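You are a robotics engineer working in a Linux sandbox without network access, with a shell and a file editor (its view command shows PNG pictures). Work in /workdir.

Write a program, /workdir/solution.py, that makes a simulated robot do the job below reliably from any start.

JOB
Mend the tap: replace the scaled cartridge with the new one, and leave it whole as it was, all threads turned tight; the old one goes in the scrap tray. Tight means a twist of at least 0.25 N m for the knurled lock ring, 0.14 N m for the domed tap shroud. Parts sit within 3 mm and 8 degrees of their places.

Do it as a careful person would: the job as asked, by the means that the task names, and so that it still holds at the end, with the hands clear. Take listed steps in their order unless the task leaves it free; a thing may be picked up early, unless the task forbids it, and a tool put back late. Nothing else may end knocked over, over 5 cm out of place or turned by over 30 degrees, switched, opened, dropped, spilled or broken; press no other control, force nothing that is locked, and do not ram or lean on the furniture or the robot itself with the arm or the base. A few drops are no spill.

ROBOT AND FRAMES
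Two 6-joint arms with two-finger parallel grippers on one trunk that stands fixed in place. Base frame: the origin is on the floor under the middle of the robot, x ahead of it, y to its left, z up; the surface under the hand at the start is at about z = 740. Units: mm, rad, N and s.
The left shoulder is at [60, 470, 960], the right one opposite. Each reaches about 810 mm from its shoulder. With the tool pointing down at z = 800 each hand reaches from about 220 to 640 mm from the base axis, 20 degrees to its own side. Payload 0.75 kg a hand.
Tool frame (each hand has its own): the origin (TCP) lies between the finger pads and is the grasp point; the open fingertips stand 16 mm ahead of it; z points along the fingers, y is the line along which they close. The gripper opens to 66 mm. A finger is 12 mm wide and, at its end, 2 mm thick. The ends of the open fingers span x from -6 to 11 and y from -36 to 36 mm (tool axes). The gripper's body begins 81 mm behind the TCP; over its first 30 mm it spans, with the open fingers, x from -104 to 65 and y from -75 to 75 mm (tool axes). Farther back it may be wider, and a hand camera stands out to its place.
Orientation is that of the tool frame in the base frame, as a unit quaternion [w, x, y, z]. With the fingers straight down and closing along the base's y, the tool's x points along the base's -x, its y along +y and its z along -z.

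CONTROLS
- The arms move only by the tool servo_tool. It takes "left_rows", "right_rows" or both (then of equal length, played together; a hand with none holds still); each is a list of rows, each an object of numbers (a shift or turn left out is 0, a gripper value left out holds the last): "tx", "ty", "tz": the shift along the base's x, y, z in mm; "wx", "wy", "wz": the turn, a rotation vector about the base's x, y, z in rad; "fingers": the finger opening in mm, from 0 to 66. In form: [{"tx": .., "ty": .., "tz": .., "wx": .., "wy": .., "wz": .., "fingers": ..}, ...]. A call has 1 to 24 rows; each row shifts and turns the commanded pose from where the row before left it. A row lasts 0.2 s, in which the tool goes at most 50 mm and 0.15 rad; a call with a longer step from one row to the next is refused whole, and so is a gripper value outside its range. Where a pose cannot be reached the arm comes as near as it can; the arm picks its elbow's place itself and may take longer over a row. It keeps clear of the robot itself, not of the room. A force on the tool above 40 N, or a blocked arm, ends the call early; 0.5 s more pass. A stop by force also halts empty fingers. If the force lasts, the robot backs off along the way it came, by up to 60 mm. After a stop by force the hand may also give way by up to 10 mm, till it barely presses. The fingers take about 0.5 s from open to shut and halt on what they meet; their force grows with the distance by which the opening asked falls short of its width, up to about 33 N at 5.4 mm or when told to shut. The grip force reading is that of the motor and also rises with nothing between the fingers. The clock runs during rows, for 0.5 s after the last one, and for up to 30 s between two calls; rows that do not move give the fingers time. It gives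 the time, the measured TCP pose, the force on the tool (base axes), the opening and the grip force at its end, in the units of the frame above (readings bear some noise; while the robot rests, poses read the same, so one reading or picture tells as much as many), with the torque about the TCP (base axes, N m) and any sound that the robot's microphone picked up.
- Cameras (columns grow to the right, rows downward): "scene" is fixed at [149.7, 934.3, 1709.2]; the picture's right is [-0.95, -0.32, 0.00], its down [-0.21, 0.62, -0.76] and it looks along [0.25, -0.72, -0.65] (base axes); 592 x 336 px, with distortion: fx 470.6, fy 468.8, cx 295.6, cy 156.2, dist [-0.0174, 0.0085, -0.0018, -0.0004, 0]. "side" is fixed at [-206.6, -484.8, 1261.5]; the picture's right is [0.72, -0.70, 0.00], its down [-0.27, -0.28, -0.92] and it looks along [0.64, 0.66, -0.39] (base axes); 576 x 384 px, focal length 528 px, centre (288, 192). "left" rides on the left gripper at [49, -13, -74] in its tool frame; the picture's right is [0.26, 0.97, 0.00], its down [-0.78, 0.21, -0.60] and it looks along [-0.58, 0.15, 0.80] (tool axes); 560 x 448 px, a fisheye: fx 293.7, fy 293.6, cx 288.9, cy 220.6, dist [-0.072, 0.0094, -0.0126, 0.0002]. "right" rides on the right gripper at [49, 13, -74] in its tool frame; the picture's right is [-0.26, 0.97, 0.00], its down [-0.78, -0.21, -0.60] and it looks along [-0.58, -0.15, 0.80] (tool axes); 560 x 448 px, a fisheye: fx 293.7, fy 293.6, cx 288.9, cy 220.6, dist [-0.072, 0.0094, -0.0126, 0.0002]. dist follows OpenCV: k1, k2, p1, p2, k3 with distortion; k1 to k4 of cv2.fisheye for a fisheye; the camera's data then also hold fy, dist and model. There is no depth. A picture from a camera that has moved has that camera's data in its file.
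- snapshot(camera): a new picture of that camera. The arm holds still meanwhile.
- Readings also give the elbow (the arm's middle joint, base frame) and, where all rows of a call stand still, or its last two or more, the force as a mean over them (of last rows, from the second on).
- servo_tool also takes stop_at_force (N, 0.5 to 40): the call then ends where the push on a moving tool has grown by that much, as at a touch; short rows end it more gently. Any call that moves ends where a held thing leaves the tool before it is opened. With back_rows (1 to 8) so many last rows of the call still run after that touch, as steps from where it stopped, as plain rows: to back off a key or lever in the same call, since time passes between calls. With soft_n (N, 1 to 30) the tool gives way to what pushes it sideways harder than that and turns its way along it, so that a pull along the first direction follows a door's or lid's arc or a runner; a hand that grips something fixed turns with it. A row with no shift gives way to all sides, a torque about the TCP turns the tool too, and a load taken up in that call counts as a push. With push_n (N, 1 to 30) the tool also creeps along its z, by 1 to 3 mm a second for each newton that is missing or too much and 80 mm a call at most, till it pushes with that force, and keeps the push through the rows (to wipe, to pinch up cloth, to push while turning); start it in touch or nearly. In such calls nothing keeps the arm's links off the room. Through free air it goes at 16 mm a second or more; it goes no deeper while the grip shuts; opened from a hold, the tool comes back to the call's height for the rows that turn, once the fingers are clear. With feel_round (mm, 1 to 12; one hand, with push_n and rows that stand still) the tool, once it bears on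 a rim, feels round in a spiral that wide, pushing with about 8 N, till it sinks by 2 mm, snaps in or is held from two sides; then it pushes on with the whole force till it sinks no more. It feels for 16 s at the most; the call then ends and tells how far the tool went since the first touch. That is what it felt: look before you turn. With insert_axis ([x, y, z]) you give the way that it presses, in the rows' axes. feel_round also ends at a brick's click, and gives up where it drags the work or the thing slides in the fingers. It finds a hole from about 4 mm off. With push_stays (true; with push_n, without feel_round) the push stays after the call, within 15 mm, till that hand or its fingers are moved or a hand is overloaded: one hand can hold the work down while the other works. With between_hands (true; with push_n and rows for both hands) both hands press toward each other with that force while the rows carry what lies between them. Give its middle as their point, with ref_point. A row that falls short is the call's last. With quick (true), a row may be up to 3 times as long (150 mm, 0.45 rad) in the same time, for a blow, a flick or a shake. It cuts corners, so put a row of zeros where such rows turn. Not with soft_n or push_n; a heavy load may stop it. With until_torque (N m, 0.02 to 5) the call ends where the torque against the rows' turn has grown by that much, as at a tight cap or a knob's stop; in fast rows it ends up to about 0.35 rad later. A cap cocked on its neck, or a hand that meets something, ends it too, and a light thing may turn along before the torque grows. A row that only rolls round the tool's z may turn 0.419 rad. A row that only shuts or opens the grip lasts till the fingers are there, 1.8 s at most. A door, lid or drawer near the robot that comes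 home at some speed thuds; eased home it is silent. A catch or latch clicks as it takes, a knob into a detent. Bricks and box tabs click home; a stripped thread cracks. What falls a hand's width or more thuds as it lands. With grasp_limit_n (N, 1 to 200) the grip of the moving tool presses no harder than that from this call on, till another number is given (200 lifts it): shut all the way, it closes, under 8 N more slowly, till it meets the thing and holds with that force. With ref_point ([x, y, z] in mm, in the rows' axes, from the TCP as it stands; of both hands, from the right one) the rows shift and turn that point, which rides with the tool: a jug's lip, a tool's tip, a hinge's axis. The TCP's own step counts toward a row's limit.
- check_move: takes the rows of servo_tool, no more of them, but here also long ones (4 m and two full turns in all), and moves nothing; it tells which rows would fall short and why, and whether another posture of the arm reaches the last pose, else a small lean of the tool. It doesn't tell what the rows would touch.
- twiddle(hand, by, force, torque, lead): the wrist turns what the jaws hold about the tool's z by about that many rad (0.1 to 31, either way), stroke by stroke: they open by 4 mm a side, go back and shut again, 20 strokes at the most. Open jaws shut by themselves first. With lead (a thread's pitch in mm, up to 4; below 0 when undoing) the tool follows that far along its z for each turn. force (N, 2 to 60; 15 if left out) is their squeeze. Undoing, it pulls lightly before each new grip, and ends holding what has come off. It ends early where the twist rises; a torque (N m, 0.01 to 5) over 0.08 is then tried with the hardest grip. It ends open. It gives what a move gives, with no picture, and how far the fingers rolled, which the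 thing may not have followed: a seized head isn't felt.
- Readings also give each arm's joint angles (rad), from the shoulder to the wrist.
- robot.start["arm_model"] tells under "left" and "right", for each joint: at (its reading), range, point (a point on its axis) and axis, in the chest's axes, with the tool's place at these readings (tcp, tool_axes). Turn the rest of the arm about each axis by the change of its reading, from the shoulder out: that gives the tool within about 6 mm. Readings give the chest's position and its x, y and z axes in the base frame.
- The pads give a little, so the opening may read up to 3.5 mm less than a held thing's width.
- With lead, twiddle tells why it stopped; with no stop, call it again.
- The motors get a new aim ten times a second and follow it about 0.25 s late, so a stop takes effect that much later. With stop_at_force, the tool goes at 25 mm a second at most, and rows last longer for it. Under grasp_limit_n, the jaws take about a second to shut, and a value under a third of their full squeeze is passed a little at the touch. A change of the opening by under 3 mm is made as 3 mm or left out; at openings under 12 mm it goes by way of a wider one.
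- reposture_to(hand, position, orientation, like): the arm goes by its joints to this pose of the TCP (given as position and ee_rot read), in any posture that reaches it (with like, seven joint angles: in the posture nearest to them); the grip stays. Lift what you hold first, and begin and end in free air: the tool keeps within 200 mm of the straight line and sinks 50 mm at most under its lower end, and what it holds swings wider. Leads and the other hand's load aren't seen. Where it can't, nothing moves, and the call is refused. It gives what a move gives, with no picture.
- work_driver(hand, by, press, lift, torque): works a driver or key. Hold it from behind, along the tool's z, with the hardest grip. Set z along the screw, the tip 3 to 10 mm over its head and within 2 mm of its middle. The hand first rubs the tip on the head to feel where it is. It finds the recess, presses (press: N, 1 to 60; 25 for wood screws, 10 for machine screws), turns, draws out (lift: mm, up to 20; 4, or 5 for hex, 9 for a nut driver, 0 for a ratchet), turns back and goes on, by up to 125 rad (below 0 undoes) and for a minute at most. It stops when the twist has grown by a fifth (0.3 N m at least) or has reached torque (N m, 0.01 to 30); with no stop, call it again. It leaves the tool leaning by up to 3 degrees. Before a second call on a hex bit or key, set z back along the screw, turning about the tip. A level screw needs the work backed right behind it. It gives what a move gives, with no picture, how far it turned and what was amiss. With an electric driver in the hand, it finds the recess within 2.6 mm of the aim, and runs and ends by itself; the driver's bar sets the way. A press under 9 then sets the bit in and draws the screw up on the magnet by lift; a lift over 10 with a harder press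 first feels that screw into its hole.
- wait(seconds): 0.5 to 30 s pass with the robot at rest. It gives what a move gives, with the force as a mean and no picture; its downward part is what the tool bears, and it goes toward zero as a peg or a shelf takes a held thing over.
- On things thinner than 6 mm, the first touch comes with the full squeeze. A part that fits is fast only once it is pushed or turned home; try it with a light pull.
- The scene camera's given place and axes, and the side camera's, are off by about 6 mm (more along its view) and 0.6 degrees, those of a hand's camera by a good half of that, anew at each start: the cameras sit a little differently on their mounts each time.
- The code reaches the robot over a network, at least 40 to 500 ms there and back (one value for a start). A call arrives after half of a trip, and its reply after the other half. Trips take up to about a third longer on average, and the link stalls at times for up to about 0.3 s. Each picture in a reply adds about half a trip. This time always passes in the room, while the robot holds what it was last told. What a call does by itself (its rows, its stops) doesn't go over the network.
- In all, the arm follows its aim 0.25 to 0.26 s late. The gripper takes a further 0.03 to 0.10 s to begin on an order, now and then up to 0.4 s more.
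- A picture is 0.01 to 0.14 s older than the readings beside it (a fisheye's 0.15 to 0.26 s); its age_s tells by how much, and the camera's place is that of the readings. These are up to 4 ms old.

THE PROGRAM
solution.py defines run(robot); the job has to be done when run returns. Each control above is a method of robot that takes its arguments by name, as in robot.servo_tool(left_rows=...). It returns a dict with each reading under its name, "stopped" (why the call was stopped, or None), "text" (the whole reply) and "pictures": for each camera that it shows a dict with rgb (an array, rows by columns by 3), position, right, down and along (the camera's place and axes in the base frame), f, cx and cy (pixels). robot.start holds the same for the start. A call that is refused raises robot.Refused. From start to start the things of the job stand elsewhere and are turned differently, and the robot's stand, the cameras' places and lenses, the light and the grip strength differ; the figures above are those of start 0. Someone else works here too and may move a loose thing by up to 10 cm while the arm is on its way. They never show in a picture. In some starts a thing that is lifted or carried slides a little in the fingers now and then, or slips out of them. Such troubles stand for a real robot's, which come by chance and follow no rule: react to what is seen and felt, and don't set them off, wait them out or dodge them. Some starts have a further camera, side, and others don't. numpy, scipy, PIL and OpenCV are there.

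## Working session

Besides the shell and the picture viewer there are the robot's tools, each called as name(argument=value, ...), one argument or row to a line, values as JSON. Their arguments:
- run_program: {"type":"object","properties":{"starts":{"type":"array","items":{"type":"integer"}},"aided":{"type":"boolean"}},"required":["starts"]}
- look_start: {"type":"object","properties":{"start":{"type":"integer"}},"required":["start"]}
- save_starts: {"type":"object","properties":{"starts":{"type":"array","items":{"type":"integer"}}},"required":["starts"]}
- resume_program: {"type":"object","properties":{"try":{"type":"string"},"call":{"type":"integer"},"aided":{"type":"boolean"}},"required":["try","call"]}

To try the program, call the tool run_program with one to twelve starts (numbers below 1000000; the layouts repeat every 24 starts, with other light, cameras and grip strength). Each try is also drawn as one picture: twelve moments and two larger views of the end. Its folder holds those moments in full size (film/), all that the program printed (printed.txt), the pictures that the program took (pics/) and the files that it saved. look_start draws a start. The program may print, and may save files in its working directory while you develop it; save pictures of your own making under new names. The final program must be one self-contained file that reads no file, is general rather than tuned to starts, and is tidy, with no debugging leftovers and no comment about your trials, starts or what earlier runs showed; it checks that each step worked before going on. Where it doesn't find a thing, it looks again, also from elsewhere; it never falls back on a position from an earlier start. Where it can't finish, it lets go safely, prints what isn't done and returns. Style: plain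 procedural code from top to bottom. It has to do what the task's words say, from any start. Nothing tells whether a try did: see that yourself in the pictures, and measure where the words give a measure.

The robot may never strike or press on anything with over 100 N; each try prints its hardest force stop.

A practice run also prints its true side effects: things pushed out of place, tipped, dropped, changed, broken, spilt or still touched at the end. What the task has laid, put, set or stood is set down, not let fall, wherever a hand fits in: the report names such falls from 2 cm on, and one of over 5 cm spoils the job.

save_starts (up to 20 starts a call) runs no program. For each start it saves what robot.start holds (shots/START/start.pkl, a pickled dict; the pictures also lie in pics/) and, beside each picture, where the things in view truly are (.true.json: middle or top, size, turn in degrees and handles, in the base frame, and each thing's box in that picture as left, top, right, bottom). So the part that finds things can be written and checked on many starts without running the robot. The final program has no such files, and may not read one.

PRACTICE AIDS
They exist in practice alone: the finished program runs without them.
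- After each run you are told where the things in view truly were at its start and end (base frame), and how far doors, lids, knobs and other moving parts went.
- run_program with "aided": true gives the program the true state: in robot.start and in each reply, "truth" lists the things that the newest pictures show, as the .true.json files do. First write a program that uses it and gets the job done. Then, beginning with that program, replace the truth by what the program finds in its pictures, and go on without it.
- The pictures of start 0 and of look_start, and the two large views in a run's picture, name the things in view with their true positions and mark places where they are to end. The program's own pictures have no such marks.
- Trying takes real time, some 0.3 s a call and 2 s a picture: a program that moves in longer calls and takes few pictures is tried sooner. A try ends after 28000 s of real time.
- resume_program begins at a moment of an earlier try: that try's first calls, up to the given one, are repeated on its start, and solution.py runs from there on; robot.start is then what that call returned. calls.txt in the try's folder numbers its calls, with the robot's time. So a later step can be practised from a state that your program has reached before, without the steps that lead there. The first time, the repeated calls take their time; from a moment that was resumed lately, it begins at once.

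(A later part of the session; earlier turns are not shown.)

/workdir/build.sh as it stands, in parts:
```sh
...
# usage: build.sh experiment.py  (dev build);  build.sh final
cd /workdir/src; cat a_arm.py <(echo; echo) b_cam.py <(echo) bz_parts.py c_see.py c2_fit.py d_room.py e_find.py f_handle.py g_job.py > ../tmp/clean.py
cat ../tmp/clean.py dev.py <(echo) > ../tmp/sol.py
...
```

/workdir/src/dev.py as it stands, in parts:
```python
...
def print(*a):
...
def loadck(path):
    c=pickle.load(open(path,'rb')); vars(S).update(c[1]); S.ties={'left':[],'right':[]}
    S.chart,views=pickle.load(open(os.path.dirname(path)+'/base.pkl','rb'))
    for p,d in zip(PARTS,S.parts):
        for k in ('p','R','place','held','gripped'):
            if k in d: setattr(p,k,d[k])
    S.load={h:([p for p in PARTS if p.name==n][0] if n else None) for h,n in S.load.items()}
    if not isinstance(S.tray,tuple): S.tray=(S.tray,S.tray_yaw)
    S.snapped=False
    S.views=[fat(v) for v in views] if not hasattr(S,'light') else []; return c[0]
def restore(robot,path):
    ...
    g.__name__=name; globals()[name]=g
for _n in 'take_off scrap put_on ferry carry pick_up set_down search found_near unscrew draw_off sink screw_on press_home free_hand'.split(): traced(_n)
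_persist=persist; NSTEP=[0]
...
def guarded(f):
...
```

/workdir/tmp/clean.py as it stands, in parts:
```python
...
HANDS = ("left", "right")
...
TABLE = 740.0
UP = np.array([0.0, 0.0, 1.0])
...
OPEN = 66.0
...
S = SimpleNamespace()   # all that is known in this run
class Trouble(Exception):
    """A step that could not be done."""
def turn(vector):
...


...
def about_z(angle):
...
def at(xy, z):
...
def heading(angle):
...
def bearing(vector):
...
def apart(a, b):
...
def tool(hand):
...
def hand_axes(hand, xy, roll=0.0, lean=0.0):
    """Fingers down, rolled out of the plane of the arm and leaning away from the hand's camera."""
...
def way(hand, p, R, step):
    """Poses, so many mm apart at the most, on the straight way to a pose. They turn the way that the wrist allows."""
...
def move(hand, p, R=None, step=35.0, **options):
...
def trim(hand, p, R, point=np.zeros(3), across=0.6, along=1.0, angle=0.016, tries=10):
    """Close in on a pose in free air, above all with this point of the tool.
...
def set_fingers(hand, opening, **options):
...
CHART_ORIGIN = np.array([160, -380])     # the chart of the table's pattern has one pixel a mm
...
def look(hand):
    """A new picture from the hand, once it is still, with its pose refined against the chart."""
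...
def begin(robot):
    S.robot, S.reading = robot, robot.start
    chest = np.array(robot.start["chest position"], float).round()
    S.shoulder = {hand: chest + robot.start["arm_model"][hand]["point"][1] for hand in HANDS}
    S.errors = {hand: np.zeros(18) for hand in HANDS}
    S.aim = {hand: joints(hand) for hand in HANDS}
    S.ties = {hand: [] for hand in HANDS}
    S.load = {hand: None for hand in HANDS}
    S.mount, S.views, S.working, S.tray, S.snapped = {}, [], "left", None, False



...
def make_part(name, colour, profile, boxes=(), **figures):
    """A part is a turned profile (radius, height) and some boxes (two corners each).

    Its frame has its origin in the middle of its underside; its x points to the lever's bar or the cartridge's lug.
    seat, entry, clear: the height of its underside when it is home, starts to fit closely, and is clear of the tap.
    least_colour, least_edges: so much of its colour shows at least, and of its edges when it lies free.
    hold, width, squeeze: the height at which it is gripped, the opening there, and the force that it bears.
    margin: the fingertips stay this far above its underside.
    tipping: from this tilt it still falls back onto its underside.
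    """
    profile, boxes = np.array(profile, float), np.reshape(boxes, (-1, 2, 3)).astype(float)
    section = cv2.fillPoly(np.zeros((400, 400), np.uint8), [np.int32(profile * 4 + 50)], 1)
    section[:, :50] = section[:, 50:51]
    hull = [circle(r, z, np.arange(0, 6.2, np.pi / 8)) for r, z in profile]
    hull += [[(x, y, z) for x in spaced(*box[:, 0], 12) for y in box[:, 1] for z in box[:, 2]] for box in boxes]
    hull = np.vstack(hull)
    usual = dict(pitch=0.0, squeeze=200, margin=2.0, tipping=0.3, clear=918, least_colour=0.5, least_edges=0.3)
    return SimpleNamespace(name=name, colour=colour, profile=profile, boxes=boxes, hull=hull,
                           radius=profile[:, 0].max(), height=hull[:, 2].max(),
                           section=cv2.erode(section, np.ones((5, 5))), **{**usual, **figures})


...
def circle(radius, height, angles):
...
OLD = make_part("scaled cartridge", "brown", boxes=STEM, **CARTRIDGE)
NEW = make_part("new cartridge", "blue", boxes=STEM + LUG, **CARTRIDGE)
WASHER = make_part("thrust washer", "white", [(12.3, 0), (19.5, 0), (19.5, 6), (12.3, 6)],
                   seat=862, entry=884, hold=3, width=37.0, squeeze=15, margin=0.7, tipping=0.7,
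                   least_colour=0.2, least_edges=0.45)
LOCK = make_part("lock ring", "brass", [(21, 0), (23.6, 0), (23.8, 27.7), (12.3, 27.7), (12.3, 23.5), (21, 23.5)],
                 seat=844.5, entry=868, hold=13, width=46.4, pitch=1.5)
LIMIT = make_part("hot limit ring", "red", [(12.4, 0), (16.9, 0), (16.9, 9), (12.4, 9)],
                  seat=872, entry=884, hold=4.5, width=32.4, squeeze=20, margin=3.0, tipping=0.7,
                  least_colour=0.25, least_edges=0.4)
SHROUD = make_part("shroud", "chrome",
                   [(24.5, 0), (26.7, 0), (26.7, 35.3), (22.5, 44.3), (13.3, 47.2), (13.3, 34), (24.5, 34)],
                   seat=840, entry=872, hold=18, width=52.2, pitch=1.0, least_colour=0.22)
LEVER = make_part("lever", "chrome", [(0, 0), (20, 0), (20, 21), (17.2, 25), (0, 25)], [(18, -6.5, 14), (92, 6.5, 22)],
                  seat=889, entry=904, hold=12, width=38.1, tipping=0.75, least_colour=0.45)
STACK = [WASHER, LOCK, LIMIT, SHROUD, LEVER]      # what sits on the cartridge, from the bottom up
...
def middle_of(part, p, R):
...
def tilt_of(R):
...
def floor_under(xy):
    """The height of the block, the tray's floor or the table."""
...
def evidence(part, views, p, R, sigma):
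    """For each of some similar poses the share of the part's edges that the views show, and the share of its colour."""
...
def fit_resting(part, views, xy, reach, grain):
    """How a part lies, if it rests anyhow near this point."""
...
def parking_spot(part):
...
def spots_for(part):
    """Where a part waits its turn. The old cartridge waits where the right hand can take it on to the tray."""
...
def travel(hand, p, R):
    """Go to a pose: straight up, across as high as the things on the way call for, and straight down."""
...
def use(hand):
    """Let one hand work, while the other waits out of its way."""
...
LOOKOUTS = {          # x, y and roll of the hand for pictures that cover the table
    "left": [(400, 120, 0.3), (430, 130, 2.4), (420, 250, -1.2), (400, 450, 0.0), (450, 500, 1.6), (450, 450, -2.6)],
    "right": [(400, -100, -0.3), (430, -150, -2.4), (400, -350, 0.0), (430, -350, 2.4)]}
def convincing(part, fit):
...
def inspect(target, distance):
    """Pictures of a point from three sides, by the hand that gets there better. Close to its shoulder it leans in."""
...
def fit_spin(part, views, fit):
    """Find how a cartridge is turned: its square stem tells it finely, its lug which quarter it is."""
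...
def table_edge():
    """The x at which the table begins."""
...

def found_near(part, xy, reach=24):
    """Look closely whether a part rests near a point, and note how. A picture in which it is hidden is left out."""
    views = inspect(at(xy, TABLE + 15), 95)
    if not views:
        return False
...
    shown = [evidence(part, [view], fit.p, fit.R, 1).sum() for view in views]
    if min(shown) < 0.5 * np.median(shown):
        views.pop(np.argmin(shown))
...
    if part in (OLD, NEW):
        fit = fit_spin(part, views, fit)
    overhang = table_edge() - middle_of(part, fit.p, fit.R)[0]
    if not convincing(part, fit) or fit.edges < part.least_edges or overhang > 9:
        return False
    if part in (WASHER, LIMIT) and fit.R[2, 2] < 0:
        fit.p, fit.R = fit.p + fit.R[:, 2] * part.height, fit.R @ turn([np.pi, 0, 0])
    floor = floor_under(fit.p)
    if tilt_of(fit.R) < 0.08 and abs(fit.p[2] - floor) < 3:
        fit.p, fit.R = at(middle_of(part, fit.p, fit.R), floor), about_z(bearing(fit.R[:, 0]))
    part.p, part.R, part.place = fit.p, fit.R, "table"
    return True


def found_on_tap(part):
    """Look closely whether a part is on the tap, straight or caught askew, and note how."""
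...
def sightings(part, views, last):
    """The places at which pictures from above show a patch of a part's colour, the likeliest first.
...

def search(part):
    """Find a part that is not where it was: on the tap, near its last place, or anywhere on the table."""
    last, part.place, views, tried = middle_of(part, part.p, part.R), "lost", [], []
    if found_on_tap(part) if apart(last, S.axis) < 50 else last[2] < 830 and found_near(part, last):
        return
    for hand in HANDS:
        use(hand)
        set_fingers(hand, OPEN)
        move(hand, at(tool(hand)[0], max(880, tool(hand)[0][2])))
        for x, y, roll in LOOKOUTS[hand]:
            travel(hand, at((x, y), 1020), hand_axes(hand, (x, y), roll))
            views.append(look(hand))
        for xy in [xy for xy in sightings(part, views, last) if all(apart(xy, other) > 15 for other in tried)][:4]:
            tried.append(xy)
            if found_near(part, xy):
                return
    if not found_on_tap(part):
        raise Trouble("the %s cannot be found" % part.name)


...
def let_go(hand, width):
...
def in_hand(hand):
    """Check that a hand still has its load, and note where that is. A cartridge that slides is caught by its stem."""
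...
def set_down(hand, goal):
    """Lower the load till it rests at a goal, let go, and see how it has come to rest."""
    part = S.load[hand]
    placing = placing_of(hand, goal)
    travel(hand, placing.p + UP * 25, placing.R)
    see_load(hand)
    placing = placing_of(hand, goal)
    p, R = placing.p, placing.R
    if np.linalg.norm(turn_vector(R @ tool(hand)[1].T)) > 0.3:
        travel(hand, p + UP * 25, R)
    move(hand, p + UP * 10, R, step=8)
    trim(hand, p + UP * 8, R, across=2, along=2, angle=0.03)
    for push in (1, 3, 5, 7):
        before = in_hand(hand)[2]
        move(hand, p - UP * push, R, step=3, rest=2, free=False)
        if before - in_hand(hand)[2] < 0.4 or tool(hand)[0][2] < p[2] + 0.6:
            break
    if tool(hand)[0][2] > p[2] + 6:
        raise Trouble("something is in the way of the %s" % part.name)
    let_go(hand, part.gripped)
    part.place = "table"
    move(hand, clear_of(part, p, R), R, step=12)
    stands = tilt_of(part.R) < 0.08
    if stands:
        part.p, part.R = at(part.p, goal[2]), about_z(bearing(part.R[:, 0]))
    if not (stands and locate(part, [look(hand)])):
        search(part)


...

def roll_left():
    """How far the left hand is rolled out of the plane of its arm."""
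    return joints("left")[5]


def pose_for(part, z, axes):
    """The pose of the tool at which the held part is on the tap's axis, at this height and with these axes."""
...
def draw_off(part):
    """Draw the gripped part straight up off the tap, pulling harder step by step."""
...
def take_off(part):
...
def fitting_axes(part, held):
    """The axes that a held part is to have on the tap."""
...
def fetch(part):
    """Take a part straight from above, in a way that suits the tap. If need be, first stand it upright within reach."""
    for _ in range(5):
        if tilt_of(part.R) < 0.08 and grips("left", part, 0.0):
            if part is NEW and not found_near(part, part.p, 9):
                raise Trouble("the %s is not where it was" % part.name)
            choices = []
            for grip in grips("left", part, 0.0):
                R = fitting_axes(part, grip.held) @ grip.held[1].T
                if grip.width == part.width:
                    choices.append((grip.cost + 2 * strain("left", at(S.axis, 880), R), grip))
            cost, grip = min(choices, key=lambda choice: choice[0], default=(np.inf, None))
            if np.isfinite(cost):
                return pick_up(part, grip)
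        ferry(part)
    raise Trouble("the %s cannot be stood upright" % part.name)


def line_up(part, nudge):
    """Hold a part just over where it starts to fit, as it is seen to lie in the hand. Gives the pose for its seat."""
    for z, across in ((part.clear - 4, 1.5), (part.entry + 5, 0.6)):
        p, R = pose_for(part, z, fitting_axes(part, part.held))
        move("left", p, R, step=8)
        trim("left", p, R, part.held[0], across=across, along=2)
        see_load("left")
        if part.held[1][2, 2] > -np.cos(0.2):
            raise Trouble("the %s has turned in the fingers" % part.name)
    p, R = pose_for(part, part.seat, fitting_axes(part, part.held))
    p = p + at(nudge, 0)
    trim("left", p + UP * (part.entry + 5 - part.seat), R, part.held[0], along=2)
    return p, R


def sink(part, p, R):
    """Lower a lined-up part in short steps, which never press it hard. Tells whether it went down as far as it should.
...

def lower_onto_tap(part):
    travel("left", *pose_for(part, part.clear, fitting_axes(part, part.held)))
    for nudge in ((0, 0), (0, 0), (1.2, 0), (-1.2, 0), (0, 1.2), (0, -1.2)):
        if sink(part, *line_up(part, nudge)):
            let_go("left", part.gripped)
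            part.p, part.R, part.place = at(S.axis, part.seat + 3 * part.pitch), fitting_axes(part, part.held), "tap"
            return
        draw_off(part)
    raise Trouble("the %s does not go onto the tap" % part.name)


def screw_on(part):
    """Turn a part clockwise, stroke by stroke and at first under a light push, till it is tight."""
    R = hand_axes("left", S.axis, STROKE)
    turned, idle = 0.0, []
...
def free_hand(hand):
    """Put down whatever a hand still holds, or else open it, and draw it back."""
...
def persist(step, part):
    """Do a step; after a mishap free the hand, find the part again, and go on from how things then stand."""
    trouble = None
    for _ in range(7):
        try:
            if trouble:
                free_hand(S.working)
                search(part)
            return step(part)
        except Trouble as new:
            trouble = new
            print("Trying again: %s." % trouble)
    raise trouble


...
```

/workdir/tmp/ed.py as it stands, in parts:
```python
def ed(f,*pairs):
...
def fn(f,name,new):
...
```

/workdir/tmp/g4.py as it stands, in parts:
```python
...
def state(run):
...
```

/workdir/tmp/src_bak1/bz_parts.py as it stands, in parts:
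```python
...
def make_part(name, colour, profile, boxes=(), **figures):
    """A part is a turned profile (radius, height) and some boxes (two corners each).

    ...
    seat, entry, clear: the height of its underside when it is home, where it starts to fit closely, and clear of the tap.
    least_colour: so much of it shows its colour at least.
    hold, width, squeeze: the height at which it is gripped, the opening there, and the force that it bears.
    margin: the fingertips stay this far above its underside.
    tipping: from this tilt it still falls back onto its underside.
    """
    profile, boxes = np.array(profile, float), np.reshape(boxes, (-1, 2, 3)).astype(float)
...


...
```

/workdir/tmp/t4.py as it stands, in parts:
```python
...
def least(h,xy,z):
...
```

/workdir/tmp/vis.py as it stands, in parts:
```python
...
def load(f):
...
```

```bash
cd /workdir/tmp && python - <<'EOF'
from ed import *
fn('e_find.py','found_near','''
def fit_near(part, xy, reach=24):
    """Look closely how a part rests near a point; None if it does not. A picture in which it is hidden is left out."""
    views = inspect(at(xy, TABLE + 15), 95)
    if not views:
        return None
    fit = fit_resting(part, views, xy, reach + 25 * (part is LEVER), 3)
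    shown = [evidence(part, [view], fit.p, fit.R, 1).sum() for view in views]
    if min(shown) < 0.5 * np.median(shown):
        views.pop(np.argmin(shown))
    fit = max(fit, fit_resting(part, views, middle_of(part, fit.p, fit.R), 9, 1.5), key=lambda fit: fit.score)
    if part in (OLD, NEW):
        fit = fit_spin(part, views, fit)
    if not convincing(part, fit) or middle_of(part, fit.p, fit.R)[0] < table_edge() - 9:
        return None
    if part in (WASHER, LIMIT) and fit.R[2, 2] < 0:
        fit.p, fit.R = fit.p + fit.R[:, 2] * part.height, fit.R @ turn([np.pi, 0, 0])
    floor = floor_under(fit.p)
    if tilt_of(fit.R) < 0.08 and abs(fit.p[2] - floor) < 3:
        fit.p, fit.R = at(middle_of(part, fit.p, fit.R), floor), about_z(bearing(fit.R[:, 0]))
    return fit
''')
s=open('/workdir/src/e_find.py').read(); i=s.index('def search(part):')
open('/workdir/src/e_find.py','w').write(s[:i]+'''def places_to_try(part, last):
    """Where a part may lie: at its last place, or else where one hand and then the other sights it from above."""
    if last[2] < 830 and apart(last, S.axis) > 50:
        yield last
    views, tried = [], []
    for hand in HANDS:
        use(hand)
        set_fingers(hand, OPEN)
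        move(hand, at(tool(hand)[0], max(880, tool(hand)[0][2])))
        for x, y, roll in LOOKOUTS[hand]:
            travel(hand, at((x, y), 1020), hand_axes(hand, (x, y), roll))
            views.append(look(hand))
        fresh = [xy for xy in sightings(part, views, last) if all(apart(xy, other) > 15 for other in tried)][:5]
        tried += fresh
        yield from fresh


def search(part):
    """Find a part that is not where it was, on the tap or on the table. A doubtful find is the last resort."""
    last, part.place, fits = middle_of(part, part.p, part.R), "lost", []
    if apart(last, S.axis) < 50 and found_on_tap(part):
        return
    for xy in places_to_try(part, last):
        fit = fit_near(part, xy)
        fits += [fit] if fit else []
        if fit and fit.edges > part.sure_edges:
            break
    else:
        if found_on_tap(part):
            return
    if not fits:
        raise Trouble("the %s cannot be found" % part.name)
    fit = max(fits, key=lambda fit: fit.edges)
    part.p, part.R, part.place = fit.p, fit.R, "table"


''')
ed('bz_parts.py',
'''    least_colour, least_edges: so much of its colour shows at least, and of its edges when it lies free.
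''','''    least_colour: so much of it shows its colour at least.
    sure_edges: nothing else shows so large a share of its edges.
''',
'least_colour=0.5, least_edges=0.3)','least_colour=0.5, sure_edges=0.33)',
'least_colour=0.2, least_edges=0.45)','least_colour=0.2, sure_edges=0.6)',
'least_colour=0.25, least_edges=0.4)','least_colour=0.25, sure_edges=0.56)',
'tipping=0.75, least_colour=0.45)','tipping=0.75, least_colour=0.45, sure_edges=0.38)')
ed('g_job.py',
'''            if part is NEW and not found_near(part, part.p, 9):
                raise Trouble("the %s is not where it was" % part.name)
            choices = []
''','''            choices = []
''',
'''    for _ in range(5):
        if tilt_of(part.R) < 0.08 and grips''','''    for _ in range(5):
        if part is NEW:
            search(part)
        if tilt_of(part.R) < 0.08 and grips''',
'''    trim("left", p + UP * (part.entry + 5 - part.seat), R, part.held[0], along=2)
    return p, R
''','''    for height, across, along in APPROACH:
        trim("left", p + UP * (part.entry + height - part.seat), R, part.held[0], across=across, along=along)
    return p, R
''',
'''

def roll_left():''','''APPROACH = [(5, 0.6, 2), (2.5, 0.4, 1), (0.8, 0.3, 0.8)]


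def roll_left():''')
ed('f_handle.py',
'''    if tool(hand)[0][2] > p[2] + 6:
        raise''','''    if tool(hand)[0][2] > p[2] + 14:
        cv2.circle(S.chart[1], np.int32(goal[:2] - CHART_ORIGIN)[::-1], 20, 0, -1)     # no longer bare table
        raise''')
ed('dev.py','search found_near unscrew','search fit_near unscrew')
EOF
sed -n 1,8p ../src/g_job.py
cat > fins.py <<'EOF'
CASES={'049_start1011':10,'049_start1009':10,'034_start79':10,'034_start75':10,'034_start77':10}
VARIANTS={'old':[(5,0.6,2)],'new':list(APPROACH)}
def which(robot):
    best=[]
    for r,k in CASES.items():
        n=pickle.load(open('/workdir/runs/%s/ck_s%d.pkl'%(r,k),'rb'))[0]
        rep=[x[3] for x in pickle.load(open('/workdir/runs/%s/log.pkl'%r,'rb')) if x[0]<=n and 'time' in x[3]][-1]
        best.append((abs(rep['time']-robot.start['time']),r))
    return min(best)[1]
def cycles(part,n):
    res={k:[] for k in VARIANTS}
    for i in range(n):
        name=list(VARIANTS)[i%len(VARIANTS)]; APPROACH[:]=VARIANTS[name]
        try:
            if S.load['left'] is None:
                fetch(part); travel("left", *pose_for(part, part.clear, fitting_axes(part, part.held)))
            n0=S.robot.n; p,R=line_up(part,(0,0)); off=in_hand('left')-at(S.axis,part.entry); n1=S.robot.n
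            ok=sink(part,p,R); res[name].append(ok); print('RES',part.name,name,ok,off.round(1),'calls',n1-n0)
            draw_off(part)
        except Trouble as t:
            print('Trouble',t); free_hand('left'); search(part); take_off(part)
    print('!!',part.name,{k:''.join('+' if x else '-' for x in v) for k,v in res.items()})
    APPROACH[:]=VARIANTS['new']
    if S.load['left'] is not None: set_down('left',spots_for(part)[0])
def run(robot):
    r=which(robot); restore(robot,'/workdir/runs/%s/ck_s%d.pkl'%(r,CASES[r]))
    def f():
        cycles(LIMIT,24); persist(put_on,LIMIT); cycles(SHROUD,24)
    guarded(f)
EOF
cd .. && ./build.sh tmp/fins.py && awk 'length>120' tmp/clean.py; grep "CK s10" runs/049_start1011/full.txt runs/049_start1009/full.txt runs/034_start7[579]/full.txt
```

```text
# ---------------------------------------------------------------- work at the tap, all with the left hand
STROKE = 2.4          # the wrist rolls this far to either side when it turns a thread
TIGHT = {LOCK.name: 0.42, SHROUD.name: 0.32}     # N m beyond the wrist's own friction
APPROACH = [(5, 0.6, 2), (2.5, 0.4, 1), (0.8, 0.3, 0.8)]


def roll_left():
    """How far the left hand is rolled out of the plane of its arm."""
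runs/049_start1011/full.txt:CK s10 598
runs/049_start1009/full.txt:CK s10 579
runs/034_start75/full.txt:CK s10 585
runs/034_start77/full.txt:CK s10 554
runs/034_start79/full.txt:CK s10 643
```

resume_program(
  try="049_start1011",
  call=598,
)

```text
start 1011: the program ran to its end; ended at 2966 s after 1473 calls; force stops 1, the hardest at 40 N; side effects: none; picture: runs/050_start1011/film.png
truly, at the start (base frame, mm): new cartridge middle [438.0, 13.0, 779.0], turned -158.0 degrees; domed tap shroud middle [470.0, 135.0, 864.0], turned -90.0 degrees; tap lever middle [434.0, 135.0, 902.0], turned -90.0 degrees; scrap tray top [475.0, -140.0, 744.0], turned -90.0 degrees; scrap tray middle [475.0, -140.0, 751.0], turned -90.0 degrees
truly, at the end (base frame, mm): new cartridge middle [469.0, 135.0, 865.0], turned -90.0 degrees; hot limit ring middle [470.0, 135.0, 877.0], turned 24.0 degrees; knurled lock ring middle [470.0, 135.0, 859.0], turned -81.0 degrees; domed tap shroud middle [369.0, 294.0, 764.0], turned -51.0 degrees; tap lever middle [405.0, 549.0, 752.0], turned -79.0 degrees; scaled cartridge middle [477.0, -139.0, 783.0], turned 70.0 degrees; scrap tray top [475.0, -140.0, 744.0], turned -90.0 degrees; scrap tray middle [475.0, -140.0, 751.0], turned -90.0 degrees
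#1241 !! hot limit ring {'old': '+++++++++++', 'new': '++++++++++++'}
#2071 !! shroud {'old': '++-++++--+', 'new': '++++++-+-+-+'}
```

resume_program(
  try="034_start79",
  call=643,
)

```text
start 79: the program ran to its end; ended at 3161 s after 1333 calls; force stops 0; side effects: none; picture: runs/051_start79/film.png
truly, at the start (base frame, mm): new cartridge middle [374.0, -59.0, 779.0], turned 123.0 degrees; domed tap shroud middle [470.0, 135.0, 864.0], turned -90.0 degrees; tap lever middle [434.0, 135.0, 902.0], turned -90.0 degrees; scrap tray top [504.0, -6.0, 744.0], turned 10.0 degrees; scrap tray middle [504.0, -6.0, 751.0], turned 10.0 degrees
truly, at the end (base frame, mm): new cartridge middle [468.0, 135.0, 865.0], turned -87.0 degrees; hot limit ring middle [469.0, 135.0, 876.0], turned -137.0 degrees; knurled lock ring middle [470.0, 135.0, 858.0], turned 0.0 degrees; domed tap shroud middle [390.0, 308.0, 764.0], turned 164.0 degrees; tap lever middle [418.0, 561.0, 752.0], turned -77.0 degrees; scaled cartridge middle [502.0, -4.0, 783.0], turned -169.0 degrees; scrap tray top [504.0, -6.0, 744.0], turned 10.0 degrees; scrap tray middle [504.0, -6.0, 751.0], turned 10.0 degrees
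#1220 !! hot limit ring {'old': '+++++++-++-', 'new': '+++++++-++++'}
#1963 !! shroud {'old': '++++++++++++', 'new': '++++-+++++++'}
```

```bash
cd /workdir
for r in 050_start1011 051_start79; do echo $r; grep -B3 "RES.*False" runs/$r/full.txt | grep -v "sink(" | cut -c1-170; grep -i "trouble\|~#" runs/$r/full.txt | cut -c1-150; grep RES runs/$r/full.txt | awk '{k=$2 $(NF-0); print}' | grep -o "old.*\|new.*" | awk '{s[$1]+=$NF; n[$1]++} END{for(k in s) print k, s[k]/n[k]}'; done
```

```text
050_start1011
fit see_load shroud v87 OK e 0.47 c 0.22 mid [486.3 141.4 901.4] tilt 0.3 moved [0.1 0.2 0. ] 
 -> False z-seat 32.2
RES shroud old False [ 0.1 -0.4  6.3] calls 12
--
fit see_load shroud v101 OK e 0.48 c 0.25 mid [485.2 141.2 900.8] tilt 0.3 moved [-0.1  0.5 -0.1] 
 -> False z-seat 32.1
RES shroud new False [-0.2  0.1  1.3] calls 30
--
fit see_load shroud v107 OK e 0.39 c 0.17 mid [485.5 141.  901.4] tilt 0.2 moved [-0.2  0.2 -0.1] 
 -> False z-seat 31.7
RES shroud old False [-0.1  0.   5.8] calls 9
--
fit see_load shroud v109 OK e 0.48 c 0.28 mid [485.1 141.6 899.5] tilt 0.4 moved [-0.1  0.3 -0.1] 
 -> False z-seat 31.8
RES shroud new False [ 0.7 -0.6  2.2] calls 20
--
fit see_load shroud v111 OK e 0.48 c 0.29 mid [485.9 141.  901.6] tilt 0.6 moved [ 0.1  0.  -0.1] 
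 -> False z-seat 31.6
RES shroud old False [0.2 0.2 6. ] calls 8
--
fit see_load shroud v117 OK e 0.47 c 0.28 mid [486.1 140.6 900.7] tilt 0.3 moved [0.  0.1 0.2] 
 -> False z-seat 23.3
RES shroud new False [ 0.1 -0.1  0.9] calls 18
Trouble the hot limit ring has turned in the fingers
Trouble the shroud is not where it was
Trouble the shroud has turned in the fingers
    ~#2022 stopped in row 11 (left hand): the force on the tool passed its limit at 40 N (the readings are from after the stop); the commanded pose is
Trouble the shroud does not come off
new 25.25
old 12.6667
051_start79
fit see_load hot limit ring v37 OK e 0.46 c 0.53 mid [458.6 123.8 895.3] tilt 0.5 moved [ 0.1 -0.1  0.1] 
 -> False z-seat 9.0
RES hot limit ring new False [0.1 0.2 1.5] calls 12
--
fit see_load hot limit ring v39 OK e 0.45 c 0.57 mid [458.8 123.4 894.7] tilt 0.2 moved [ 0.1 -0.4 -0.1] 
 -> False z-seat 10.8
RES hot limit ring old False [ 0.3 -0.4  6.2] calls 12
--
fit see_load hot limit ring v51 OK e 0.45 c 0.60 mid [458.7 123.8 894.7] tilt 0.8 moved [0.7 0.  0.2] 
 -> False z-seat 6.1
RES hot limit ring old False [ 0.1 -0.1  6.2] calls 13
--
fit see_load shroud v82 OK e 0.49 c 0.24 mid [458.8 124.1 900.8] tilt 0.5 moved [ 0.3  0.2 -0.3] 
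 -> False z-seat 31.8
RES shroud new False [2.  0.1 0.4] calls 30
Trouble the hot limit ring has turned in the fingers
new 24.5833
old 10.7391
```

```bash
cd /workdir/tmp && python - <<'EOF'
from ed import *
ed('g_job.py',
'APPROACH = [(5, 0.6, 2), (2.5, 0.4, 1), (0.8, 0.3, 0.8)]\n','',
'''    p = p + at(nudge, 0)
    for height, across, along in APPROACH:
        trim("left", p + UP * (part.entry + height - part.seat), R, part.held[0], across=across, along=along)
    return p, R
''','''    trim("left", p + nudge + UP * (part.entry + 5 - part.seat), R, part.held[0], along=2)
    return p + nudge, R
''',
'    for _ in range(7):\n','    for _ in range(10):\n')
fn('g_job.py','lower_onto_tap','''
def lower_onto_tap(part):
    """Put the held part on the tap. After a miss it is mostly tried a little off the axis, each time another way."""
    travel("left", *pose_for(part, part.clear, fitting_axes(part, part.held)))
    for _ in range(6):
        if sink(part, *line_up(part, heading(2.4 * S.misses) * (1.0 if S.misses % 3 else 0.0))):
            let_go("left", part.gripped)
            part.p, part.R, part.place = at(S.axis, part.seat + 3 * part.pitch), fitting_axes(part, part.held), "tap"
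            S.misses = 0
            return
        S.misses += 1
        draw_off(part)
    raise Trouble("the %s does not go onto the tap" % part.name)
''')
ed('b_cam.py','''    S.mount, S.views, S.working, S.tray, S.snapped = {}, [], "left", None, False''','''    S.mount, S.views, S.working, S.tray, S.snapped, S.misses = {}, [], "left", None, False, 0''')
ed('dev.py','    S.snapped=False\n','    S.snapped=False; S.misses=0\n')
EOF
cd .. && ./build.sh tmp/finj.py && awk 'length>120' tmp/clean.py; cd tmp; python - <<'EOF'
from g4 import *
state('049_start1003'); a=(S.chart[1]==0).sum(); goal=np.array([380.,300,740])
print(parking_spot(LOCK)); cv2.circle(S.chart[1], np.int32(parking_spot(LOCK)[:2] - CHART_ORIGIN)[::-1], 20, 0, -1); print((S.chart[1]==0).sum()-a, parking_spot(LOCK))
EOF
```

```text
[330. 390. 740.]
1257 [280. 270. 740.]
```

run_program(
  starts=[96,97,98,99,100,101,102,103],
  aided=true,
)

```text
start 96: the program ran to its end; ended at 2026 s after 1166 calls; force stops 0; side effects: none; picture: runs/052_start96/film.png
truly, at the start (base frame, mm): new cartridge middle [296.0, 103.0, 779.0], turned 90.0 degrees; domed tap shroud middle [470.0, 135.0, 864.0], turned -90.0 degrees; tap lever middle [434.0, 135.0, 902.0], turned -90.0 degrees; scrap tray top [475.0, -140.0, 744.0], turned -90.0 degrees; scrap tray middle [475.0, -140.0, 751.0], turned -90.0 degrees; tap leaflet middle [697.0, 39.0, 873.0], turned -106.0 degrees
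truly, at the end (base frame, mm): new cartridge middle [468.0, 135.0, 865.0], turned -89.0 degrees; domed tap shroud middle [470.0, 135.0, 864.0], turned 168.0 degrees; tap lever middle [434.0, 136.0, 902.0], turned -91.0 degrees; scaled cartridge middle [481.0, -134.0, 783.0], turned -175.0 degrees; scrap tray top [475.0, -140.0, 744.0], turned -90.0 degrees; scrap tray middle [475.0, -140.0, 751.0], turned -90.0 degrees
#220 !! drop lock rin [-19. 249. 111.]
#222 Trying again: slip.
#258 !!  at table [ -4. 314.  14.] tilt 179 None
#465 !! drop thrust w [-104.  221.  100.]
#467 Trying again: slip.
#503 !!  at table [-104.  220.    3.] tilt 0 0
#520 !! drop thrust w [-36.  75. 124.]
#522 Trying again: slip.
#558 !!  at table [-35. 194.   3.] tilt 0 0
#636 !!  at table [-12. 248.  24.] tilt 90 90
#673 !!  at table [-17. 248.  14.] tilt 0 0
#794 !! drop hot limi [  2.  -1. 187.]
#796 Trying again: slip.
#810 !!  at tap [  1.  -1. 143.] tilt 15 17
#1015 Trying again: the lever has turned in the fingers.
#1063 !! drop lever [-17. 372. 104.]
#1065 Trying again: slip.
#1101 !!  at table [-18. 372.  12.] tilt 0 0
#1160 The tap is mended.

start 97: the program ran to its end; ended at 1882 s after 1074 calls; force stops 0; side effects: none; picture: runs/052_start97/film.png
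truly, at the start (base frame, mm): new cartridge middle [473.0, 24.0, 779.0], turned -79.0 degrees; domed tap shroud middle [470.0, 135.0, 864.0], turned -90.0 degrees; tap lever middle [434.0, 135.0, 902.0], turned -90.0 degrees; scrap tray top [467.0, -95.0, 744.0], turned -177.0 degrees; scrap tray middle [467.0, -95.0, 751.0], turned -177.0 degrees
truly, at the end (base frame, mm): new cartridge middle [468.0, 135.0, 865.0], turned -90.0 degrees; domed tap shroud middle [470.0, 135.0, 864.0], turned 173.0 degrees; tap lever middle [434.0, 135.0, 902.0], turned -91.0 degrees; scaled cartridge middle [470.0, -92.0, 783.0], turned -170.0 degrees; scrap tray top [467.0, -96.0, 744.0], turned -177.0 degrees; scrap tray middle [467.0, -96.0, 751.0], turned -177.0 degrees
#516 !! drop lock rin [-40.  28. 185.]
#518 Trying again: slip.
#554 !!  at table [-264.  160.   14.] tilt 0 0
#597 !! drop lock rin [-33.  25. 184.]
#599 Trying again: slip.
#648 !!  at table [ -10. -150.   24.] tilt 90 90
#693 !!  at table [-193.  130.   24.] tilt 90 90
#730 !!  at table [-199.  134.   14.] tilt 0 0
#1068 The tap is mended.

start 98: the program ran to its end; ended at 3781 s after 1968 calls; force stops 0; side effects: none; picture: runs/052_start98/film.png
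truly, at the start (base frame, mm): new cartridge middle [477.0, -20.0, 779.0], turned 154.0 degrees; domed tap shroud middle [470.0, 135.0, 864.0], turned -90.0 degrees; tap lever middle [434.0, 135.0, 902.0], turned -90.0 degrees; scrap tray top [475.0, -140.0, 744.0], turned -90.0 degrees; scrap tray middle [475.0, -140.0, 751.0], turned -90.0 degrees
truly, at the end (base frame, mm): new cartridge middle [468.0, 135.0, 865.0], turned -90.0 degrees; domed tap shroud middle [470.0, 135.0, 864.0], turned 179.0 degrees; tap lever middle [434.0, 135.0, 902.0], turned -89.0 degrees; scaled cartridge middle [478.0, -140.0, 783.0], turned 127.0 degrees; scrap tray top [475.0, -140.0, 744.0], turned -90.0 degrees; scrap tray middle [475.0, -140.0, 751.0], turned -90.0 degrees
#117 !! drop shroud [-93. 169. 109.]
#119 Trying again: slip.
#155 !!  at table [-95. 151.  24.] tilt 0 0
#283 !! drop scaled c [-63. -68. 102.]
#285 Trying again: slip.
#321 !!  at table [-111. -121.   17.] tilt 90 90
#366 !!  at table [   4. -276.   43.] tilt 0 0
#433 Trying again: the part slipped out of the fingers.
#680 Trying again: the part slipped out of the fingers.
#780 !! drop new cart [ 42. 201. 102.]
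#782 Trying again: slip.
#818 !!  at table [ 97. 216.  16.] tilt 92 90
#829 !!  at table [ 98. 215.  17.] tilt 91 90
#874 !!  at table [ 48. 237.  17.] tilt 91 90
#884 !!  at table [ 48. 237.  17.] tilt 91 90
#924 !!  at table [ 49. 237.  39.] tilt 0 0
#937 !! drop new cart [  9.  45. 143.]
#939 Trying again: slip.
#985 !!  at table [-192.    6.   17.] tilt 90 90
#995 !!  at table [-192.    6.   17.] tilt 90 90
#1033 !!  at table [ 50. 238.  17.] tilt 90 90
#1043 !!  at table [ 50. 238.  17.] tilt 90 90
#1083 !!  at table [ 49. 239.  17.] tilt 90 90
#1093 !!  at table [ 49. 239.  17.] tilt 90 90
#1128 !!  at table [ 46. 240.  17.] tilt 91 90
#1138 !!  at table [ 46. 240.  17.] tilt 91 90
#1178 !!  at table [ 44. 240.  16.] tilt 92 90
#1188 !!  at table [ 44. 240.  17.] tilt 92 90
#1218 Trying again: the new cartridge cannot be stood upright.
#1232 !!  at table [ 48. 237.  39.] tilt 0 0
#1242 !!  at table [ 48. 237.  39.] tilt 0 0
#1319 Trying again: the thrust washer is not where it was.
#1431 !! drop lock rin [-63. 109. 110.]
#1433 Trying again: slip.
#1469 !!  at table [-122.   79.   24.] tilt 90 90
#1474 Trying again: the lock ring is not where it was.
#1520 !!  at table [-117.   -8.   24.] tilt 90 90
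#1558 !!  at table [-145.  245.   24.] tilt 91 90
#1594 !!  at table [-147.  250.   14.] tilt 0 0
#1764 Trying again: the part slipped out of the fingers.
#1778 !!  at table [-91. 148.  24.] tilt 0 0
#1962 The tap is mended.

start 99: the program ran to its end; ended at 1847 s after 988 calls; force stops 0; side effects: none; picture: runs/052_start99/film.png
truly, at the start (base frame, mm): new cartridge middle [438.0, 13.0, 779.0], turned -158.0 degrees; domed tap shroud middle [470.0, 135.0, 864.0], turned -90.0 degrees; tap lever middle [434.0, 135.0, 902.0], turned -90.0 degrees; scrap tray top [475.0, -140.0, 744.0], turned -90.0 degrees; scrap tray middle [475.0, -140.0, 751.0], turned -90.0 degrees
truly, at the end (base frame, mm): new cartridge middle [469.0, 135.0, 865.0], turned -87.0 degrees; domed tap shroud middle [470.0, 135.0, 864.0], turned -178.0 degrees; tap lever middle [434.0, 135.0, 902.0], turned -90.0 degrees; scaled cartridge middle [474.0, -139.0, 783.0], turned -172.0 degrees; scrap tray top [475.0, -140.0, 744.0], turned -90.0 degrees; scrap tray middle [475.0, -140.0, 751.0], turned -90.0 degrees
#212 !! drop lock rin [-121.   74.  107.]
#214 Trying again: slip.
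#250 !!  at table [-100.  109.   27.] tilt 115 115
#489 Trying again: the thrust washer has turned in the fingers.
#598 !!  at table [-207.  129.   24.] tilt 90 90
#639 !!  at table [-202.  124.   24.] tilt 90 90
#674 !!  at table [-204.  125.   14.] tilt 0 0
#982 The tap is mended.

start 100: the program ran to its end; ended at 2093 s after 1176 calls; force stops 0; side effects: none; picture: runs/052_start100/film.png
truly, at the start (base frame, mm): new cartridge middle [490.0, 20.0, 779.0], turned -128.0 degrees; domed tap shroud middle [470.0, 135.0, 864.0], turned -90.0 degrees; tap lever middle [434.0, 135.0, 902.0], turned -90.0 degrees; scrap tray top [475.0, -140.0, 744.0], turned -90.0 degrees; scrap tray middle [475.0, -140.0, 751.0], turned -90.0 degrees
truly, at the end (base frame, mm): new cartridge middle [469.0, 135.0, 865.0], turned -86.0 degrees; domed tap shroud middle [470.0, 135.0, 864.0], turned -170.0 degrees; tap lever middle [434.0, 133.0, 902.0], turned -87.0 degrees; scaled cartridge middle [476.0, -138.0, 783.0], turned -173.0 degrees; scrap tray top [475.0, -140.0, 744.0], turned -90.0 degrees; scrap tray middle [475.0, -140.0, 751.0], turned -90.0 degrees
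#73 !! drop lever [ -7. 103. 142.]
#75 Trying again: slip.
#111 !!  at table [-59. 188.  12.] tilt 178 180
#480 !! drop thrust w [ 22. 231. 100.]
#482 Trying again: slip.
#518 !!  at table [ 21. 230.   3.] tilt 0 0
#523 Trying again: the thrust washer is not where it was.
#569 !!  at table [109. 231.   3.] tilt 0 0
#913 !!  at table [ -1. 421.  20.] tilt 91 90
#949 !!  at table [-11. 415.  12.] tilt 0 0
#961 !! drop lever [ -1. 175. 113.]
#963 Trying again: slip.
#999 !!  at table [-62. 141.  12.] tilt 178 180
#1042 !!  at table [ -9. 424.  20.] tilt 90 90
#1082 !!  at table [-16. 408.  12.] tilt 7 0
#1170 The tap is mended.

start 101: the program ran to its end; ended at 2120 s after 1064 calls; force stops 1, the hardest at 61 N; side effects: tap shroud is still touched; picture: runs/052_start101/film.png
truly, at the start (base frame, mm): new cartridge middle [398.0, 183.0, 779.0], turned 13.0 degrees; domed tap shroud middle [470.0, 135.0, 864.0], turned -90.0 degrees; tap lever middle [434.0, 135.0, 902.0], turned -90.0 degrees; scrap tray top [475.0, -140.0, 744.0], turned -90.0 degrees; scrap tray middle [475.0, -140.0, 751.0], turned -90.0 degrees
truly, at the end (base frame, mm): new cartridge middle [468.0, 135.0, 865.0], turned -91.0 degrees; hot limit ring middle [470.0, 135.0, 876.0], turned -80.0 degrees; knurled lock ring middle [470.0, 135.0, 858.0], turned -178.0 degrees; domed tap shroud middle [317.0, 404.0, 1028.0], turned 54.0 degrees; tap lever middle [409.0, 548.0, 752.0], turned -78.0 degrees; scaled cartridge middle [476.0, -139.0, 761.0], turned 5.0 degrees; scrap tray top [475.0, -140.0, 744.0], turned -90.0 degrees; scrap tray middle [475.0, -140.0, 751.0], turned -90.0 degrees
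#298 !! drop scaled c [-108. -160.  103.]
#300 Trying again: slip.
#338 !!  at table [-168. -175.   17.] tilt 91 90
#380 !!  at table [   9. -274.   21.] tilt 90 90
#665 !! drop shroud [ -3.   6. 185.]
#667 Trying again: slip.
#681 !!  at tap [  2.  12. 146.] tilt 27 28
#728 !! drop shroud [-27.  45. 185.]
#730 Trying again: slip.
#766 !!  at table [-84. 139.  24.] tilt 180 180
#807 Trying again: something is in the way of the shroud.
#825 Trying again: the left arm was stopped on its way.
#851 !!  at table [-122.  139.   27.] tilt 90 90
#861 !!  at table [-122.  139.   27.] tilt 91 90
#897 Trying again: something is in the way of the shroud.
#925 Trying again: something is in the way of the shroud.
#955 Trying again: something is in the way of the shroud.
#981 Trying again: something is in the way of the shroud.
#1001 Trying again: something is in the way of the shroud.
#1031 Trying again: something is in the way of the shroud.
#1031 Giving up: something is in the way of the shroud.
#1064 Not done: put on the shroud.
#1064 Not done: put on the lever.

start 102: the program ran to its end; ended at 1584 s after 864 calls; force stops 1, the hardest at 40 N; side effects: none; picture: runs/052_start102/film.png
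truly, at the start (base frame, mm): new cartridge middle [362.0, 103.0, 779.0], turned 105.0 degrees; domed tap shroud middle [470.0, 135.0, 864.0], turned -90.0 degrees; tap lever middle [434.0, 135.0, 902.0], turned -90.0 degrees; scrap tray top [475.0, -140.0, 744.0], turned -90.0 degrees; scrap tray middle [475.0, -140.0, 751.0], turned -90.0 degrees
truly, at the end (base frame, mm): new cartridge middle [469.0, 135.0, 865.0], turned -90.0 degrees; domed tap shroud middle [470.0, 135.0, 864.0], turned 178.0 degrees; tap lever middle [434.0, 134.0, 902.0], turned -89.0 degrees; scaled cartridge middle [474.0, -143.0, 783.0], turned 48.0 degrees; scrap tray top [475.0, -140.0, 744.0], turned -90.0 degrees; scrap tray middle [475.0, -140.0, 751.0], turned -90.0 degrees
#255 !! drop thrust w [-79. 168. 105.]
#257 Trying again: slip.
#293 !!  at table [-25. 166.   3.] tilt 0 None
#305 !! drop scaled c [-119. -131.  100.]
#307 Trying again: slip.
#345 !!  at table [-105. -196.   17.] tilt 90 None
#392 !!  at table [  -0. -277.   43.] tilt 0 None
#858 The tap is mended.

start 103: the program ran to its end; ended at 2379 s after 1386 calls; force stops 0; side effects: none; picture: runs/052_start103/film.png
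truly, at the start (base frame, mm): new cartridge middle [374.0, -59.0, 779.0], turned 123.0 degrees; domed tap shroud middle [470.0, 135.0, 864.0], turned -90.0 degrees; tap lever middle [434.0, 135.0, 902.0], turned -90.0 degrees; scrap tray top [504.0, -6.0, 744.0], turned 11.0 degrees; scrap tray middle [504.0, -6.0, 751.0], turned 11.0 degrees
truly, at the end (base frame, mm): new cartridge middle [468.0, 135.0, 865.0], turned -87.0 degrees; domed tap shroud middle [470.0, 135.0, 864.0], turned 29.0 degrees; tap lever middle [434.0, 135.0, 902.0], turned -90.0 degrees; scaled cartridge middle [509.0, 9.0, 783.0], turned -178.0 degrees; scrap tray top [504.0, -6.0, 744.0], turned 11.0 degrees
#123 !! drop shroud [-60. 134. 106.]
#125 Trying again: slip.
#161 !!  at table [-145.  103.   24.] tilt 180 180
#174 !! drop hot limi [-50. 114. 106.]
#176 Trying again: slip.
#212 !!  at table [-43. 113.   4.] tilt 0 0
#410 !! drop new cart [-84. 110. 106.]
#412 Trying again: slip.
#448 !!  at table [-82. 105.  39.] tilt 0 0
#458 !!  at table [-82. 105.  39.] tilt 0 0
#526 Trying again: the thrust washer is not where it was.
#595 Trying again: the thrust washer has turned in the fingers.
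#600 !! drop thrust w [ 10. 178. 100.]
#602 Trying again: slip.
#638 !!  at table [ 13. 173.   3.] tilt 0 0
#685 Trying again: the thrust washer has turned in the fingers.
#713 !!  at table [  9. 218.   3.] tilt 0 0
#753 Trying again: the thrust washer has turned in the fingers.
#758 !! drop thrust w [  4. 132. 102.]
#760 Trying again: slip.
#796 !!  at table [ 17. 117.   3.] tilt 0 180
#1005 !! drop hot limi [-13.  33. 186.]
#1007 Trying again: slip.
#1053 !!  at table [ 76. 128.   4.] tilt 0 0
#1084 !!  at table [-78. 186.   4.] tilt 0 0
#1169 !! drop shroud [-113.  127.  154.]
#1171 Trying again: slip.
#1207 !!  at table [-119.  -11.   24.] tilt 0 0
#1380 The tap is mended.
```

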